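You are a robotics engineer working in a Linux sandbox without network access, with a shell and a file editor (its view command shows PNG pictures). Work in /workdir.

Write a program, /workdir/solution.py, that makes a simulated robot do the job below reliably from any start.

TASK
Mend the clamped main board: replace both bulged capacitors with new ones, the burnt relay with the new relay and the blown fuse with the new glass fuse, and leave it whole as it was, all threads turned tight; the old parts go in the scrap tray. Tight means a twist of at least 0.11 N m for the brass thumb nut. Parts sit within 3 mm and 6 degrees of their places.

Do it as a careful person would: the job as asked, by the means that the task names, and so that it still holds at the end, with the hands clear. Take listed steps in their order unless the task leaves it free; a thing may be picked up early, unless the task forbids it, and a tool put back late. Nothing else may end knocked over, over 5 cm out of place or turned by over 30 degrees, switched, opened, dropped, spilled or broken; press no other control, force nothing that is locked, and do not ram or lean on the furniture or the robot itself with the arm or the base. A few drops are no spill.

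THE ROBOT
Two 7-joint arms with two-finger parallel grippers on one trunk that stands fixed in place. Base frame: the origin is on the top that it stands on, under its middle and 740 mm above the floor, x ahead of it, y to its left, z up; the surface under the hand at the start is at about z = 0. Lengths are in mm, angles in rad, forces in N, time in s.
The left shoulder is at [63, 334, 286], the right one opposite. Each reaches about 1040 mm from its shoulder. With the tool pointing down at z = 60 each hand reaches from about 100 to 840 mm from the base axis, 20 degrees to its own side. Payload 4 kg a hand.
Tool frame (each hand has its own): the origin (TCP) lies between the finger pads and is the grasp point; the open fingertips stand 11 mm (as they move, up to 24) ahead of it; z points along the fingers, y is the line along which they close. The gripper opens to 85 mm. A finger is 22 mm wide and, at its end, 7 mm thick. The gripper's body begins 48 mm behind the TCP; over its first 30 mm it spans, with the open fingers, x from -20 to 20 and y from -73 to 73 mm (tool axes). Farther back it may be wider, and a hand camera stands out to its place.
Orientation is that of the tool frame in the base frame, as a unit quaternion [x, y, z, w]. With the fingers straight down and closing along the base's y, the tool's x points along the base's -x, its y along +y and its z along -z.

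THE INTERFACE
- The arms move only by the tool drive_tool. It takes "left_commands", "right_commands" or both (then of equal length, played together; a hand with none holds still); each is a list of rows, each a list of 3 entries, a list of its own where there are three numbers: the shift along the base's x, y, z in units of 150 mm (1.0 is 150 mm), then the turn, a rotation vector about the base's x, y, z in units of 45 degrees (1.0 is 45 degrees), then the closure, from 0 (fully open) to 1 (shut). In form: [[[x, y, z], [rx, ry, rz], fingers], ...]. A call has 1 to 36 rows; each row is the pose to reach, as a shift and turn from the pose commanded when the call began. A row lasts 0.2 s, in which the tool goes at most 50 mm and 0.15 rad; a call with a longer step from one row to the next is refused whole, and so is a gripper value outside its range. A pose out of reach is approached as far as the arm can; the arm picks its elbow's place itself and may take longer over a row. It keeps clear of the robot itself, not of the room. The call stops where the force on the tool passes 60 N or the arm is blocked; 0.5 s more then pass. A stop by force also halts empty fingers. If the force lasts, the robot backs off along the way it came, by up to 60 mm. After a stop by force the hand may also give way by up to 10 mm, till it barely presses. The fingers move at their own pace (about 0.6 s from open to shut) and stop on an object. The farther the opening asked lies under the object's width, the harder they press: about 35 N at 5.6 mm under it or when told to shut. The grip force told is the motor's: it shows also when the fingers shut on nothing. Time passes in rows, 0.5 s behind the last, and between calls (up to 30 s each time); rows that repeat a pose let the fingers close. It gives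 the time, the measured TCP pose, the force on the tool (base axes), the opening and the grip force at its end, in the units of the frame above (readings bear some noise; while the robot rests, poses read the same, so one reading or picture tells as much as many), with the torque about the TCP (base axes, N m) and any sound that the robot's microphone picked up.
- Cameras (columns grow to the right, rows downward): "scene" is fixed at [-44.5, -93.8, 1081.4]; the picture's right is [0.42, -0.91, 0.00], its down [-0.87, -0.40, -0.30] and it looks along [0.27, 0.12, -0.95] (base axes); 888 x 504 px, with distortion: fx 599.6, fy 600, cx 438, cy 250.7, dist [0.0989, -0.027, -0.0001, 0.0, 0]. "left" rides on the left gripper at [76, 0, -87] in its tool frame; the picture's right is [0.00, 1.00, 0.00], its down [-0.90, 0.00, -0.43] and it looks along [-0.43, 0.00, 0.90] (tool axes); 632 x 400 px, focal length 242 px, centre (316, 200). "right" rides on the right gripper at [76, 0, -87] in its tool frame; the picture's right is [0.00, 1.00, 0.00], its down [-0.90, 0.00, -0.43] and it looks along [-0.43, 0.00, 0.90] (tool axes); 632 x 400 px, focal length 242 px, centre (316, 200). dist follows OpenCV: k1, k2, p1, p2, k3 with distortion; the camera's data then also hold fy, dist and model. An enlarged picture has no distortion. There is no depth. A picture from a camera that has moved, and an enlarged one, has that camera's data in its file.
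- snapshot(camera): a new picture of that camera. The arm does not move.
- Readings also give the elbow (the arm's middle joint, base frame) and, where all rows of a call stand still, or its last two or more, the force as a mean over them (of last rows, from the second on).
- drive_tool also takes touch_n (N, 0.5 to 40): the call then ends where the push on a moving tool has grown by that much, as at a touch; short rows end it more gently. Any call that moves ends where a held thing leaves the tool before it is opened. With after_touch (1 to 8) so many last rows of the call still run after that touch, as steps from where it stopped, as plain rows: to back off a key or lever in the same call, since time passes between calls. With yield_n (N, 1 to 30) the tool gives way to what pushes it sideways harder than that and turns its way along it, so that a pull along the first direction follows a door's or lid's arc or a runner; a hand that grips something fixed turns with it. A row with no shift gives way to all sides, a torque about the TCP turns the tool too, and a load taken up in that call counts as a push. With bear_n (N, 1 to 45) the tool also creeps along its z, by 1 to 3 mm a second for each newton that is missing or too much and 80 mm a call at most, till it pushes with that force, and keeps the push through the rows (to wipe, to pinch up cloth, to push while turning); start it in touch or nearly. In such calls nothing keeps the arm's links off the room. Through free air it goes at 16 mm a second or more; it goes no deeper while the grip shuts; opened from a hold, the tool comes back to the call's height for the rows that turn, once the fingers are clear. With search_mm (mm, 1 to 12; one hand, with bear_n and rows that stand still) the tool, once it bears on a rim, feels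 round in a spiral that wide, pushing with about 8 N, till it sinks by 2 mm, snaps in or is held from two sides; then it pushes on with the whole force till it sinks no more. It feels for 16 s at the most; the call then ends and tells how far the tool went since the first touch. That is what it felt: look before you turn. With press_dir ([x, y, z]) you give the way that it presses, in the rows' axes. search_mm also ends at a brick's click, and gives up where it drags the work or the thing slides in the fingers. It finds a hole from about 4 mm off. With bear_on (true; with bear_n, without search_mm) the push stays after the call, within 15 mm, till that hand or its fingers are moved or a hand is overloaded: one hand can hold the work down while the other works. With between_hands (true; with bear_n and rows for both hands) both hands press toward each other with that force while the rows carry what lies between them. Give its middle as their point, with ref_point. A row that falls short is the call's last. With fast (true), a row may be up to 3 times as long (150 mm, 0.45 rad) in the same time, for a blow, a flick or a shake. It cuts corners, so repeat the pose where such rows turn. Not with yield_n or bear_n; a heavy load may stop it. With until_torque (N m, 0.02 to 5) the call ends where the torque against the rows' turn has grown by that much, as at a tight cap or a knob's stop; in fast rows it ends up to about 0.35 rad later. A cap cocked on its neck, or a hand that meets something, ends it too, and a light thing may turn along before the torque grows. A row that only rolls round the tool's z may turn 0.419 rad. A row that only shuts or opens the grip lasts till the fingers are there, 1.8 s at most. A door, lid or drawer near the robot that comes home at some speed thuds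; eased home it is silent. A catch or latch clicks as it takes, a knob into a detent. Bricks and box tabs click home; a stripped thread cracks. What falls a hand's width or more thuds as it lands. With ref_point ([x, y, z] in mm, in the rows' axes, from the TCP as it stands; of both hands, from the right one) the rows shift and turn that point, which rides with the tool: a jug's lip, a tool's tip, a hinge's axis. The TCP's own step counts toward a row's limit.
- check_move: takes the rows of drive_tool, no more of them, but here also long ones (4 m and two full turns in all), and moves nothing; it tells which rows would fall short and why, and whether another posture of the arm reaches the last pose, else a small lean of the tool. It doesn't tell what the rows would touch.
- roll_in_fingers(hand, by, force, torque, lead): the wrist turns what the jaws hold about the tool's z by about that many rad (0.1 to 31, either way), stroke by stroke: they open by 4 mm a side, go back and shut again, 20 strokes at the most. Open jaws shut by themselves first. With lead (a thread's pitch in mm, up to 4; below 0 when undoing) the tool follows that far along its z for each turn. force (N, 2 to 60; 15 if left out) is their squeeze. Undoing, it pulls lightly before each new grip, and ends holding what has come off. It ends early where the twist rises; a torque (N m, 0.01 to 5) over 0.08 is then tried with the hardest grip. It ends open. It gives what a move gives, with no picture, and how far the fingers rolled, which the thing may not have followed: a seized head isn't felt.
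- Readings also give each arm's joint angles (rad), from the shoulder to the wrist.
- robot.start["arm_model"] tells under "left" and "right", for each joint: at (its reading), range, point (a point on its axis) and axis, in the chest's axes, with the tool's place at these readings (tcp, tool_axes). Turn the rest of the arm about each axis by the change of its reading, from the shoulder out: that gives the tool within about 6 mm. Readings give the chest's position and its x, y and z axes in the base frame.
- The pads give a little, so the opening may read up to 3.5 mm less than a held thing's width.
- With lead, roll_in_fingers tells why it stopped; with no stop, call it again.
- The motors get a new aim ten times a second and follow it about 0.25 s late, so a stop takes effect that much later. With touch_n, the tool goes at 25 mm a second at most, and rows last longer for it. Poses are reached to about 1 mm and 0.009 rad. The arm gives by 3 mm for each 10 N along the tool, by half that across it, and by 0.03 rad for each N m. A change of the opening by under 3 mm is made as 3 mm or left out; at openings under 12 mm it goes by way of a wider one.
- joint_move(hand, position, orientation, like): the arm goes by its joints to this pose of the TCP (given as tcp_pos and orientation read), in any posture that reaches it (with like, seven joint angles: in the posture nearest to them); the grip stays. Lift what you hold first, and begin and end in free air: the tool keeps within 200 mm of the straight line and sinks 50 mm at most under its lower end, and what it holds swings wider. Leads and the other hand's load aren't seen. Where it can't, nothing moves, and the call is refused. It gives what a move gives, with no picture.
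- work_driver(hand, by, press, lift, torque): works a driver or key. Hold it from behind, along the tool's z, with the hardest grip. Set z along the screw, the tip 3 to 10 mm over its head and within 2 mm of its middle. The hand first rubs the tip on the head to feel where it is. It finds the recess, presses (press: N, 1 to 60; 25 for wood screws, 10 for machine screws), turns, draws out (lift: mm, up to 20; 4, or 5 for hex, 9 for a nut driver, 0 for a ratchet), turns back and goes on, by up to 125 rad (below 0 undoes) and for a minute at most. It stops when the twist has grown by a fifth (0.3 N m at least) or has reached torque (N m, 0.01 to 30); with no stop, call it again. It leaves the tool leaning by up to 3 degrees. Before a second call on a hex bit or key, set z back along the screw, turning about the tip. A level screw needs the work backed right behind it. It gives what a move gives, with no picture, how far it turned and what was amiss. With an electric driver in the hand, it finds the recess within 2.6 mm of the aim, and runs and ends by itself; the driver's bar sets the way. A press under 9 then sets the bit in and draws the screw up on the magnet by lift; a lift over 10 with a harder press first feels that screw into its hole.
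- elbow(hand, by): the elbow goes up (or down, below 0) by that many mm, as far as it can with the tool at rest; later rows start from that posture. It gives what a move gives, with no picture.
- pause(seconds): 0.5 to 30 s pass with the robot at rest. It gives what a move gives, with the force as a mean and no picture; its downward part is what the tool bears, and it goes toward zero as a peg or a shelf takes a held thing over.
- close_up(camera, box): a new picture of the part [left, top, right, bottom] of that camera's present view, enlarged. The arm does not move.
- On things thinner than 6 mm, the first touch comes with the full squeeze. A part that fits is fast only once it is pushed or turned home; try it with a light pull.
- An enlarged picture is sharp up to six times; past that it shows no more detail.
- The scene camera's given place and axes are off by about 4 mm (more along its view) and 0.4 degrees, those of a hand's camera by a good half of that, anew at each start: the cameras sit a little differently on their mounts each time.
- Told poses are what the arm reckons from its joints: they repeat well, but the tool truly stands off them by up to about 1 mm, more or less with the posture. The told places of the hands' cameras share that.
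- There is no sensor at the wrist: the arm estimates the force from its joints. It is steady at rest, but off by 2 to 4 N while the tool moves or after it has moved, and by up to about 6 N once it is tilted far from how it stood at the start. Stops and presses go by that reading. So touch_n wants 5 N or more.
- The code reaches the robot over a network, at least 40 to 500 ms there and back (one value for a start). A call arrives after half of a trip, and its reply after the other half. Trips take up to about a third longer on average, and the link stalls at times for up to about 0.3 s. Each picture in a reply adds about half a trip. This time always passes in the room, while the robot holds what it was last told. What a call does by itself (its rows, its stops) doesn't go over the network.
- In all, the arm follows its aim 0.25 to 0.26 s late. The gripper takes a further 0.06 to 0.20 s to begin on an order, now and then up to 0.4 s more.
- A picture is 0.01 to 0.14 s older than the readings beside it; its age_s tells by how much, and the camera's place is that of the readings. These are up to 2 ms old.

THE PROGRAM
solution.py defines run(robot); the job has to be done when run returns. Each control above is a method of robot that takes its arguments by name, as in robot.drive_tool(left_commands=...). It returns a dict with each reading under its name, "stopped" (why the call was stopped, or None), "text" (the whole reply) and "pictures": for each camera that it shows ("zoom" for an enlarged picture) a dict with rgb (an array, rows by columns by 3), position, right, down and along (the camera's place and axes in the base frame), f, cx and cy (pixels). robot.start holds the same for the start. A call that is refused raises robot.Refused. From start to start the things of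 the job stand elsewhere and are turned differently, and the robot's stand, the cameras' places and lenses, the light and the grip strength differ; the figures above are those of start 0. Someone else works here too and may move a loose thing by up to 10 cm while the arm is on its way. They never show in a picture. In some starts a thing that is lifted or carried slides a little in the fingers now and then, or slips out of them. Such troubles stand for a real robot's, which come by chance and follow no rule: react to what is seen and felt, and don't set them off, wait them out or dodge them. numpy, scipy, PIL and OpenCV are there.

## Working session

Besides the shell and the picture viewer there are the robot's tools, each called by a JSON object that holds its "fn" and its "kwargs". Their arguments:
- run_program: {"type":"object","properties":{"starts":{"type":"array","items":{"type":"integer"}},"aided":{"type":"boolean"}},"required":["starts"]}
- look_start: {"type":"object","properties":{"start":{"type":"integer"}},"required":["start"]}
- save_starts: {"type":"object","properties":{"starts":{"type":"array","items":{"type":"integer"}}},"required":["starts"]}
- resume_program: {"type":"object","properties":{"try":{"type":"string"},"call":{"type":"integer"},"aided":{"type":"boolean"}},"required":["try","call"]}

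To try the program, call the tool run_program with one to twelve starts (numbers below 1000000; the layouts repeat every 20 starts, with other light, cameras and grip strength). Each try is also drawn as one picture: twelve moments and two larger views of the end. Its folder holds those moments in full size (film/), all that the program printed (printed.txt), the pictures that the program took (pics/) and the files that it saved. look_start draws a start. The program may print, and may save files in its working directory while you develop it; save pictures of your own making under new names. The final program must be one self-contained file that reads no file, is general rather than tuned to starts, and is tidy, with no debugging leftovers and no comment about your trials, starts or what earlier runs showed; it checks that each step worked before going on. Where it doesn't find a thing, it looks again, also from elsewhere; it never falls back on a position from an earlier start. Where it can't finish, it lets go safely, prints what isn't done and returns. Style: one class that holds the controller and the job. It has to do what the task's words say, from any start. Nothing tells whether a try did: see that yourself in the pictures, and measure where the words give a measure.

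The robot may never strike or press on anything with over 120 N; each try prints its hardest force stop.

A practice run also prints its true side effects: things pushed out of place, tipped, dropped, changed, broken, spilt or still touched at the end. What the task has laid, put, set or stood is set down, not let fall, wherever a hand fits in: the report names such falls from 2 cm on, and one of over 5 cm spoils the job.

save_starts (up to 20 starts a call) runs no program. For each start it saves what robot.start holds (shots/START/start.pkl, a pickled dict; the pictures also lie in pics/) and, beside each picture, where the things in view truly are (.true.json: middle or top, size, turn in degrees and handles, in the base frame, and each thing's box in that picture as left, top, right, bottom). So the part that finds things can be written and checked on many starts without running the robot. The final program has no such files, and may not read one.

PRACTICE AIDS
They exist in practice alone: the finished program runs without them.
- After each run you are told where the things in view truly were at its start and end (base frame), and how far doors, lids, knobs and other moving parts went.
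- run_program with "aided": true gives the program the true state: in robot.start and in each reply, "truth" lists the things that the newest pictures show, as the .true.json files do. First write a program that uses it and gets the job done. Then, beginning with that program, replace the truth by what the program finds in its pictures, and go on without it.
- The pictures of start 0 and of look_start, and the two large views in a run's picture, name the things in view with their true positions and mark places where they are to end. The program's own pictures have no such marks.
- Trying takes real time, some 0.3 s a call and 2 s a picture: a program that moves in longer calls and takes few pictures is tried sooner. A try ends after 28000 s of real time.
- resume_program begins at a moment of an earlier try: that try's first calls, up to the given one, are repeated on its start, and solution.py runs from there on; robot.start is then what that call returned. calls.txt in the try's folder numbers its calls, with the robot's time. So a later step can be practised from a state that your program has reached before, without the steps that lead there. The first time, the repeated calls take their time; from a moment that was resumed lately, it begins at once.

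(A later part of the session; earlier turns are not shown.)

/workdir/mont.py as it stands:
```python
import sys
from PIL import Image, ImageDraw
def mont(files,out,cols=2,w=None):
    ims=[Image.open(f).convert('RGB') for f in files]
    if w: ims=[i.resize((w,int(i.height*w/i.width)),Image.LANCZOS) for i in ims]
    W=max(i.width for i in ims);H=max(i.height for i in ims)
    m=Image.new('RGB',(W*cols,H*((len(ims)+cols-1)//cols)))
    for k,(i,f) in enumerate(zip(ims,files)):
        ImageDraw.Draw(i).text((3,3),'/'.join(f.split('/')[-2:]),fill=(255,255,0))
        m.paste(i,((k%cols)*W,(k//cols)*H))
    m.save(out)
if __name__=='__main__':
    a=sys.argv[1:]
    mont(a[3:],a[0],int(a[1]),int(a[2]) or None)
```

View /workdir/v/a.png

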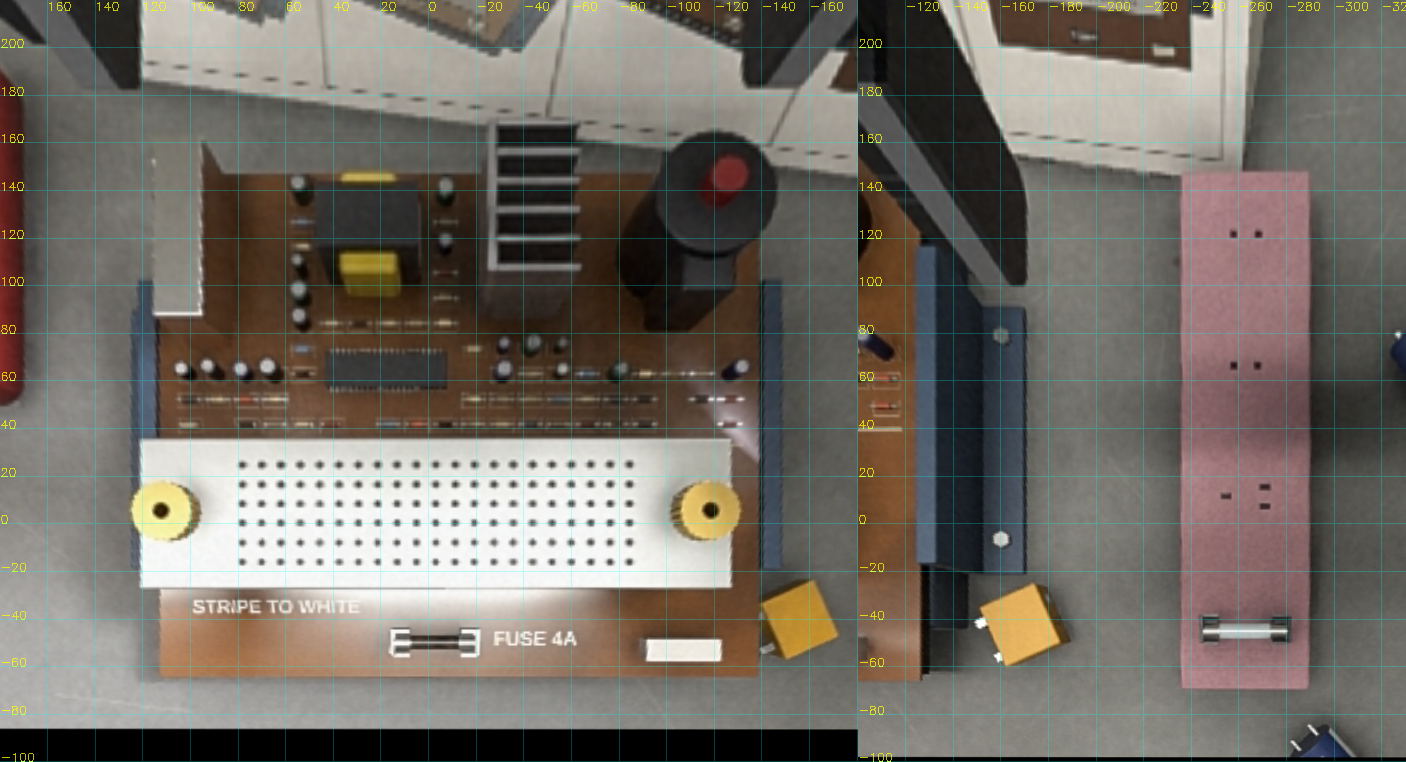

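```bash
cd /workdir && ls && cat base.py && cat kin.py && cat ortho.py
```

```text
base.py
e1.py
e2.py
e3.py
e4.py
e5.py
e6.py
e7.py
e8.py
kin.py
mont.py
ortho.py
pics
runs
shots
solution.py
start0
summ.py
summ2.py
t1.py
t2.py
t3.py
v
import numpy as np, cv2, json, pickle
from scipy.spatial.transform import Rotation as Rot

def RZ(deg): return Rot.from_euler('z',deg,degrees=True).as_matrix()
def RY(deg): return Rot.from_euler('y',deg,degrees=True).as_matrix()
def RX(deg): return Rot.from_euler('x',deg,degrees=True).as_matrix()
DOWN=np.diag([-1.,1,-1])
class B:
    def __init__(s,robot):
        s.r=robot; s.last=robot.start
        s.p={};s.R={};s.g={}
        for h in('left','right'):
            s.p[h]=np.array(s.last[h+'_tcp_pos'],float); s.R[h]=Rot.from_quat(s.last[h+'_orientation']).as_matrix(); s.g[h]=1-min(s.last[h+'_opening'],85)/85
            if s.last[h+'_gripper_force']>3: s.g[h]=1.
        s.n=0
    def sync(s,h):
        s.p[h]=np.array(s.last[h+'_tcp_pos'],float); s.R[h]=Rot.from_quat(s.last[h+'_orientation']).as_matrix()
    def move(s,h,p=None,R=None,g=None,step=40,rstep=0.14,hold=0,show=False,**kw):
        p=s.p[h] if p is None else np.array(p,float); R=s.R[h] if R is None else R
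        if g is not None: s.g[h]=g
        d=p-s.p[h]; rv=Rot.from_matrix(R@s.R[h].T).as_rotvec()
        n=int(max(1,np.ceil(np.linalg.norm(d)/step),np.ceil(np.linalg.norm(rv)/rstep)))
        if n+hold>36:
            k=30/n
            s.move(h,s.p[h]+d*k,Rot.from_rotvec(rv*k).as_matrix()@s.R[h],step=step*1.01,rstep=rstep*1.01,**kw)
            return s.move(h,p,R,step=step,rstep=rstep,hold=hold,show=show,**kw)
        rows=[[list(d*(i+1)/n/150),list(rv*(i+1)/n/(np.pi/4)),s.g[h]] for i in range(n)]
        rows+= [rows[-1]]*hold
        s.last=s.r.drive_tool(**{h+'_commands':rows},**kw)
        s.p[h]=p;s.R[h]=R
        if s.last['stopped']: s.sync(h)
        L=s.last
        ex=[l for l in L['text'].split('\n') if not l.startswith(('t:','left','right','chest','heard'))]
        if ex: print('   TEXT',ex)
        if show: print(h,'t',L['t'],'cmd',np.round(p,1),'at',L[h+'_tcp_pos'],'F',L[h+'_wrist_force'],'Tz',L[h+'_wrist_torque'][2],'op',L[h+'_opening'],L[h+'_gripper_force'],'stop',L['stopped'],'pics',list(L.get('pictures',{})))
        if show: print(L['text'])
        return s.last
    def save(s,name,pic):
        cv2.imwrite(name+'.png',pic['rgb'][...,::-1])
        json.dump({k:(v.tolist() if hasattr(v,'tolist') else v) for k,v in pic.items() if k!='rgb'},open(name+'.json','w'))
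    def snap(s,cam,name=None):
        r=s.r.snapshot(camera=cam); pic=r['pictures'][cam]
        if name: s.save(name,pic)
        return pic
    def zoom(s,cam,box,name=None):
        r=s.r.close_up(camera=cam,box=[int(v) for v in box]); pic=r['pictures']['zoom']
        if name: s.save(name,pic)
        return pic
    def proj(s,pic,P):
        d=np.asarray(P,float)-pic['position']; z=d@pic['along']
        return np.stack([pic['cx']+pic['f']*(d@pic['right'])/z,pic['cy']+pic['f']*(d@pic['down'])/z],-1)
    def zoom_at(s,cam,pic,P,size,name=None):
        u,v=s.proj(pic,P); z=(np.asarray(P)-pic['position'])@pic['along']; w=size/z*pic['f']/2
        H,W=pic['rgb'].shape[:2]
        return s.zoom(cam,[max(0,u-w*1.5),max(0,v-w),min(W,u+w*1.5),min(H,v+w)],name)
    def truth(s,name,rep=None):
        return [t for t in (rep or s.r.start)['truth'] if t['name']==name]
    def rep(s,h,tag=''):
        L=s.last
        print(tag,h,'t',L['t'],'cmd',np.round(s.p[h],1),'at',L[h+'_tcp_pos'],'F',L.get(h+'_mean force',L[h+'_wrist_force']),'Tz',L[h+'_wrist_torque'][2],'op',L[h+'_opening'],L[h+'_gripper_force'],'stop',(L['stopped'] or '')[:60],*[l for l in L['text'].split('\n') if 'heard' in l])
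    def spin(s,h,ang,dz=0,hold=0,step=0.41,**kw):
        n=int(np.ceil(abs(ang)/step))
        rows=[[[0,0,dz*(i+1)/n/150],[0,0,ang*(i+1)/n/(np.pi/4)],s.g[h]] for i in range(n)]
        rows+=[rows[-1]]*hold
        s.last=s.r.drive_tool(**{h+'_commands':rows},**kw)
        s.p[h]=s.p[h]+[0,0,dz]; s.R[h]=RZ(np.degrees(ang))@s.R[h]
        if s.last['stopped']: s.sync(h)
        s.rep(h,'spin')
    def grip(s,h,w,n=1):
        s.g[h]=float(np.clip(1-w/85,0,1))
        s.last=s.r.drive_tool(**{h+'_commands':[[[0,0,0],[0,0,0],s.g[h]]]*n})
        s.rep(h,'grip')
import numpy as np
from scipy.spatial.transform import Rotation as Rot
class Kin:
    def __init__(s,start,h):
        m=start['arm_model'][h]; c=np.array(start['chest position'])
        s.at=np.array(m['at']); s.lim=np.array(m['range']); s.pt=np.array(m['point'])+c
        a=np.array(m['axis']); s.ax=a/np.linalg.norm(a,axis=1)[:,None]
        s.tcp=np.array(m['tcp'])+c; s.R0=Rot.from_matrix(np.array(m['tool_axes']).T).as_matrix()
    def fk(s,q):
        q=np.atleast_2d(q); n=len(q); R=np.tile(np.eye(3),(n,1,1)); t=np.zeros((n,3)); P=[];A=[]
        for i in range(7):
            P.append(R@s.pt[i]+t); A.append(R@s.ax[i])
            Ri=Rot.from_rotvec((q[:,i]-s.at[i])[:,None]*s.ax[i]).as_matrix()
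            R=R@Ri; t=P[-1]-R@s.pt[i]
        return R@s.tcp+t,R@s.R0,np.stack(P,1),np.stack(A,1)
    def jac(s,q):
        p,R,P,A=s.fk(q)
        return p,R,np.concatenate([np.cross(A,p[:,None]-P),A],2).transpose(0,2,1)
import numpy as np,cv2,pickle,json,sys
def proj(pic,P):
    d=P-pic['position']; z=d@pic['along']; x=d@pic['right']/z; y=d@pic['down']/z
    if 'dist' in pic:
        k1,k2,p1,p2,k3=pic['dist']; r2=x*x+y*y; k=1+k1*r2+k2*r2**2+k3*r2**3
        bad=(r2>1.2)
        x,y=x*k+2*p1*x*y+p2*(r2+2*x*x),y*k+p1*(r2+2*y*y)+2*p2*x*y
        x=np.where(bad,1e3,x)
    return np.stack([pic['cx']+pic['f']*x,pic['cy']+pic.get('fy',pic['f'])*y],-1)
def C(s):
    for t in json.load(open(f'shots/{s}/pics/000_scene.true.json'))['things']:
        if t['name']=='shield cover': return np.array(t['centre'][:2])
def ortho(pic,x0,x1,y0,y1,z,res):
    X,Y=np.meshgrid(np.arange(x1,x0,-res),np.arange(y1,y0,-res),indexing='ij')
    uv=proj(pic,np.stack([X,Y,0*X+z],-1)).astype(np.float32)
    return cv2.remap(pic['rgb'],uv[...,0],uv[...,1],cv2.INTER_LINEAR)
if __name__=='__main__':
    ims=[]
    for s in [12,15,7,14]:
        d=pickle.load(open(f'shots/{s}/start.pkl','rb')); c=C(s)
        im=ortho(d['pictures']['scene'],c[0]-450,c[0]+650,c[1]-900,c[1]+700,0,2).copy()
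        for k in range(-400,700,100): cv2.line(im,(0,(650-k)//2),(800,(650-k)//2),(255,255,0),1); cv2.putText(im,str(k),(0,(650-k)//2),0,.4,(255,255,0))
        for k in range(-800,700,100): cv2.line(im,((700-k)//2,0),((700-k)//2,550),(255,255,0),1); cv2.putText(im,str(k),((700-k)//2,10),0,.4,(255,255,0))
        ims.append(im)
    cv2.imwrite('v/a.png',np.vstack([np.hstack(ims[:2]),np.hstack(ims[2:])])[...,::-1])
def load(n):
    d={k:(np.array(v) if isinstance(v,list) else v) for k,v in json.load(open(n+'.json')).items()}
    d['rgb']=cv2.imread(n+'.png')[...,::-1].copy(); return d
def gridview(pic,c,x0,x1,y0,y1,z,res,step):
    im=ortho(pic,c[0]+x0,c[0]+x1,c[1]+y0,c[1]+y1,z,res).copy(); o=im.copy()
    for k in range(-(-x0//step)*step,x1,step):
        r=int((x1-k)/res); cv2.line(o,(0,r),(im.shape[1],r),(0,255,255),1); cv2.putText(im,str(k),(0,r),0,.4,(255,255,0))
    for k in range(-(-y0//step)*step,y1,step):
        r=int((y1-k)/res); cv2.line(o,(r,0),(r,im.shape[0]),(0,255,255),1); cv2.putText(im,str(k),(r,10),0,.4,(255,255,0))
    return cv2.addWeighted(im,.75,o,.25,0)
def ray(pic,uv):
    d=pic['along']+pic['right']*(uv[0]-pic['cx'])/pic['f']+pic['down']*(uv[1]-pic['cy'])/pic['f']; return d/np.linalg.norm(d)
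def tri(*obs):
    A=np.zeros((3,3));b=np.zeros(3)
    for pic,uv in obs:
        d=ray(pic,uv); M=np.eye(3)-np.outer(d,d); A+=M; b+=M@pic['position']
    return np.linalg.solve(A,b)
```

View /workdir/start0/pics/000_scene.png

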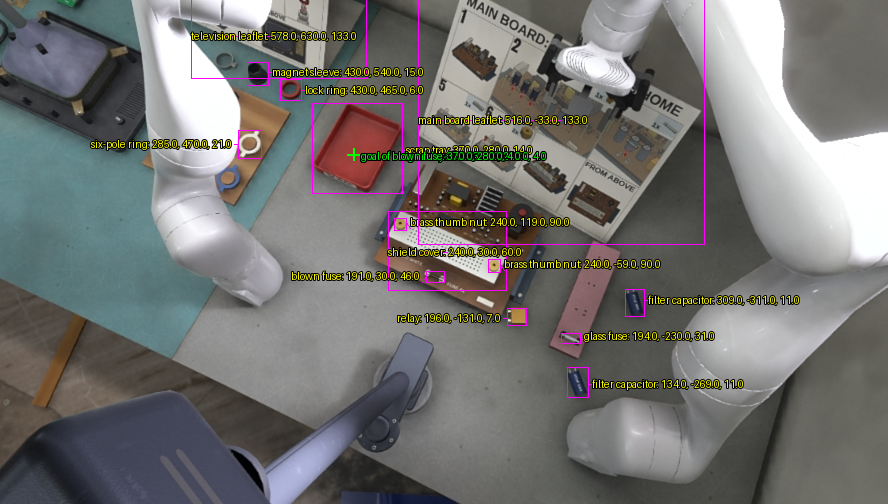

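```bash
cd /workdir && ls runs runs/002_start0 runs/005_start0 runs/006_start0 runs/008_start0 runs/009_start0 v | head -150; cat summ.py; python3 summ.py | head -60
```

```text
runs:
002_start0
004_start0
005_start0
006_start0
007_start0
008_start0
009_start0
010_start0
010_start20
010_start40

runs/002_start0:
board.json
board.png
calls.txt
cap1.json
cap1.png
cap2.json
cap2.png
film
film.png
foam.json
foam.png
fuse.json
fuse.png
leaf_a.json
leaf_a.png
leaf_b.json
leaf_b.png
leaf_c.json
leaf_c.png
leaf_d.json
leaf_d.png
mast.json
mast.png
newfuse.json
newfuse.png
newfuse2.json
newfuse2.png
nut.json
nut.png
pics
printed.txt
r0.json
r0.png
r1.json
r1.png
r2.json
r2.png
r3.json
r3.png
relay.json
relay.png
relay2.json
relay2.png
s1.json
s1.png
solution.py

runs/005_start0:
c0.json
c0.png
c1.json
c1.png
c2.json
c2.png
calls.txt
film
film.png
nutoff-59.json
nutoff-59.png
nutoff119.json
nutoff119.png
o0.json
o0.png
o1.json
o1.png
o2.json
o2.png
o3.json
o3.png
pics
printed.txt
s1.json
s1.png
solution.py

runs/006_start0:
a0.json
a0.png
a1.json
a1.png
a2.json
a2.png
a3.json
a3.png
calls.txt
film
film.png
pics
printed.txt
solution.py

runs/008_start0:
calls.txt
f0.json
f0.png
f1.json
f1.png
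f2.json
f2.png
f3.json
f3.png
f_front.json
f_front.png
f_side.json
f_side.png
film
film.png
pics
printed.txt
r2.json
r2.png
solution.py

runs/009_start0:
c0.json
c0.png
c1.json
c1.png
calls.txt
f0.json
f0.png
f1.json
f1.png
f2.json
f2.png
f3.json
f3.png
film
film.png
n0.json
n0.png
n1.json
n1.png
pics
printed.txt
solution.py

import json,pickle
for s in range(20):
    T={}
    out=[]
    seen=set()
    for c in ['scene','left','right']:
        for t in json.load(open(f'shots/{s}/pics/000_{c}.true.json'))['things']:
            k=(t['name'],tuple(t.get('centre',t.get('top'))))
            if k in seen: continue
            seen.add(k); out.append(t)
    d=pickle.load(open(f'shots/{s}/start.pkl','rb'))
    print('==',s,d['left_tcp_pos'],d['right_tcp_pos'],d['chest position'],d['pictures']['scene']['position'],d['pictures']['scene']['rgb'].shape,d['pictures']['right']['rgb'].shape,d['pictures']['right']['f'])
    for t in sorted(out,key=lambda t:t['name']):
        print('   ',t['name'],t.get('centre',t.get('top')),t['size'],t['yaw'],t.get('tilt'))
== 0 [481.6, 391.2, 361.8] [452.1, -83.5, 321.8] [-0.1, -0.1, 285.8] [ -44.5  -93.8 1081.4] (504, 888, 3) (400, 632, 3) 242.4
    blown fuse [191.0, 30.0, 46.0] [32.0, 6.0, 6.0] -90.0 0
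    brass thumb nut [240.0, 119.0, 90.0] [19.0, 18.0, 14.0] -90.0 0
    brass thumb nut [240.0, -59.0, 90.0] [19.0, 18.0, 14.0] -90.0 0
    button board [361.0, 580.0, 28.0] [60.0, 9.0, 40.0] -90.0 1
    filter capacitor [309.0, -311.0, 11.0] [22.0, 22.0, 46.0] 36.0 90
    filter capacitor [134.0, -269.0, 11.0] [22.0, 22.0, 46.0] 42.0 90
    glass fuse [194.0, -230.0, 31.0] [32.0, 6.0, 6.0] -90.0 11
    lock ring [430.0, 465.0, 6.0] [40.0, 40.0, 11.0] -90.0 0
    magnet sleeve [430.0, 540.0, 15.0] [38.0, 38.0, 30.0] -90.0 0
    main board leaflet [516.0, -33.0, 133.0] [420.0, 193.0, 265.0] -98.0 0
    relay [196.0, -131.0, 7.0] [14.0, 28.0, 32.0] 106.0 90
    scrap [370.0, 280.0, 4.0] [114.0, 144.0] -90.0 None
    scrap tray [370.0, 280.0, 14.0] [120.0, 150.0, 28.0] -90.0 0
    shield cover [240.0, 30.0, 60.0] [204.0, 52.0, 47.0] -90.0 0
    six-pole ring [285.0, 470.0, 21.0] [42.0, 60.0, 3.0] -90.0 0
    television leaflet [578.0, 630.0, 133.0] [420.0, 193.0, 265.0] -90.0 0
== 1 [457.8, 446.3, 353.1] [374.7, -24.3, 286.9] [0.1, 0.0, 285.9] [-71.4 184.6 998.4] (504, 888, 3) (400, 632, 3) 242.4
    blown fuse [241.0, 130.0, 46.0] [32.0, 6.0, 6.0] -90.0 0
    brass thumb nut [290.0, 219.0, 90.0] [19.0, 18.0, 14.0] -90.0 0
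    brass thumb nut [290.0, 41.0, 90.0] [19.0, 18.0, 14.0] -90.0 0
    button board [411.0, 680.0, 28.0] [60.0, 9.0, 40.0] -90.0 1
    filter capacitor [469.0, -77.0, 11.0] [22.0, 22.0, 46.0] 155.0 90
    filter capacitor [158.0, -30.0, 11.0] [22.0, 22.0, 46.0] 28.0 90
    glass fuse [244.0, -130.0, 31.0] [32.0, 6.0, 6.0] -90.0 11
    lock ring [480.0, 565.0, 6.0] [40.0, 40.0, 11.0] -90.0 0
    magnet sleeve [480.0, 640.0, 15.0] [38.0, 38.0, 30.0] -90.0 0
    main board leaflet [620.0, 28.0, 133.0] [420.0, 193.0, 265.0] -88.0 0
    purity ring [335.0, 640.0, 21.0] [42.0, 60.0, 3.0] -90.0 0
    relay [377.0, -66.0, 7.0] [14.0, 28.0, 32.0] -126.0 90
    scrap [420.0, 380.0, 4.0] [114.0, 144.0] -90.0 None
    scrap tray [420.0, 380.0, 14.0] [120.0, 150.0, 28.0] -90.0 0
    shield cover [290.0, 130.0, 60.0] [204.0, 52.0, 47.0] -90.0 0
    six-pole ring [335.0, 570.0, 21.0] [42.0, 60.0, 3.0] -90.0 0
== 2 [377.5, 543.6, 387.3] [373.9, 43.7, 360.6] [-0.0, -0.1, 286.0] [ -80.4   53.  1115. ] (504, 888, 3) (400, 632, 3) 242.4
    blown fuse [141.0, 80.0, 46.0] [32.0, 6.0, 6.0] -90.0 0
    brass thumb nut [190.0, 169.0, 90.0] [19.0, 18.0, 14.0] -90.0 0
    brass thumb nut [190.0, -9.0, 90.0] [19.0, 18.0, 14.0] -90.0 0
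    button board [311.0, 630.0, 28.0] [60.0, 9.0, 40.0] -90.0 1
    filter capacitor [318.0, -220.0, 11.0] [22.0, 22.0, 46.0] -88.0 90
    filter capacitor [88.0, -160.0, 11.0] [22.0, 22.0, 46.0] 125.0 90
    glass fuse [144.0, -180.0, 31.0] [32.0, 6.0, 6.0] -90.0 11
    lock ring [380.0, 515.0, 6.0] [40.0, 40.0, 11.0] -90.0 0
    magnet sleeve [380.0, 590.0, 15.0] [38.0, 38.0, 30.0] -90.0 0
    main board leaflet [497.0, 15.0, 133.0] [420.0, 193.0, 265.0] -82.0 0
    purity ring [235.0, 590.0, 21.0] [42.0, 60.0, 3.0] -90.0 0
    relay [100.0, -61.0, 7.0] [14.0, 28.0, 32.0] -79.0 90
    scrap [320.0, 330.0, 4.0] [114.0, 144.0] -90.0 None
    shield cover [190.0, 80.0, 60.0] [204.0, 52.0, 47.0] -90.0 0
    six-pole ring [235.0, 520.0, 21.0] [42.0, 60.0, 3.0] -90.0 0
    television leaflet [528.0, 680.0, 133.0] [420.0, 193.0, 265.0] -90.0 0
== 3 [419.0, 347.2, 361.6] [374.5, -38.0, 384.9] [-0.3, -0.1, 285.8] [-177.4  530.7  803.9] (504, 888, 3) (400, 632, 3) 242.4
    blown fuse [191.0, 80.0, 46.0] [32.0, 6.0, 6.0] -90.0 0
    brass thumb nut [240.0, 169.0, 90.0] [19.0, 18.0, 14.0] -90.0 0
    brass thumb nut [240.0, -9.0, 90.0] [19.0, 18.0, 14.0] -90.0 0
    button board [361.0, 630.0, 28.0] [60.0, 9.0, 40.0] -90.0 1
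    filter capacitor [126.0, -8.0, 11.0] [22.0, 22.0, 46.0] -33.0 90
    filter capacitor [108.0, -70.0, 11.0] [22.0, 22.0, 46.0] -129.0 90
    glass fuse [194.0, -180.0, 31.0] [32.0, 6.0, 6.0] -90.0 11
    lock ring [430.0, 515.0, 6.0] [40.0, 40.0, 11.0] -90.0 0Traceback (most recent call last):
  File "/workdir/summ.py", line 14, in <module>
    print('   ',t['name'],t.get('centre',t.get('top')),t['size'],t['yaw'],t.get('tilt'))
    ~~~~~^^^^^^^^^^^^^^^^^^^^^^^^^^^^^^^^^^^^^^^^^^^^^^^^^^^^^^^^^^^^^^^^^^^^^^^^^^^^^^^
BrokenPipeError: [Errno 32] Broken pipe
```

```bash
cd /workdir && R=runs/002_start0; python3 mont.py v/a.png 3 0 $R/r1.png $R/r2.png $R/r3.png $R/board.png $R/fuse.png $R/nut.png $R/cap1.png $R/cap2.png $R/relay.png $R/relay2.png $R/newfuse.png $R/newfuse2.png; R=runs/005_start0; python3 mont.py v/b.png 3 0 $R/o0.png $R/o1.png $R/o2.png $R/o3.png $R/c0.png $R/c1.png runs/006_start0/a1.png runs/006_start0/a2.png runs/006_start0/a3.png runs/008_start0/r2.png runs/008_start0/f_side.png runs/008_start0/f_front.png
```

```text
(no output)
```

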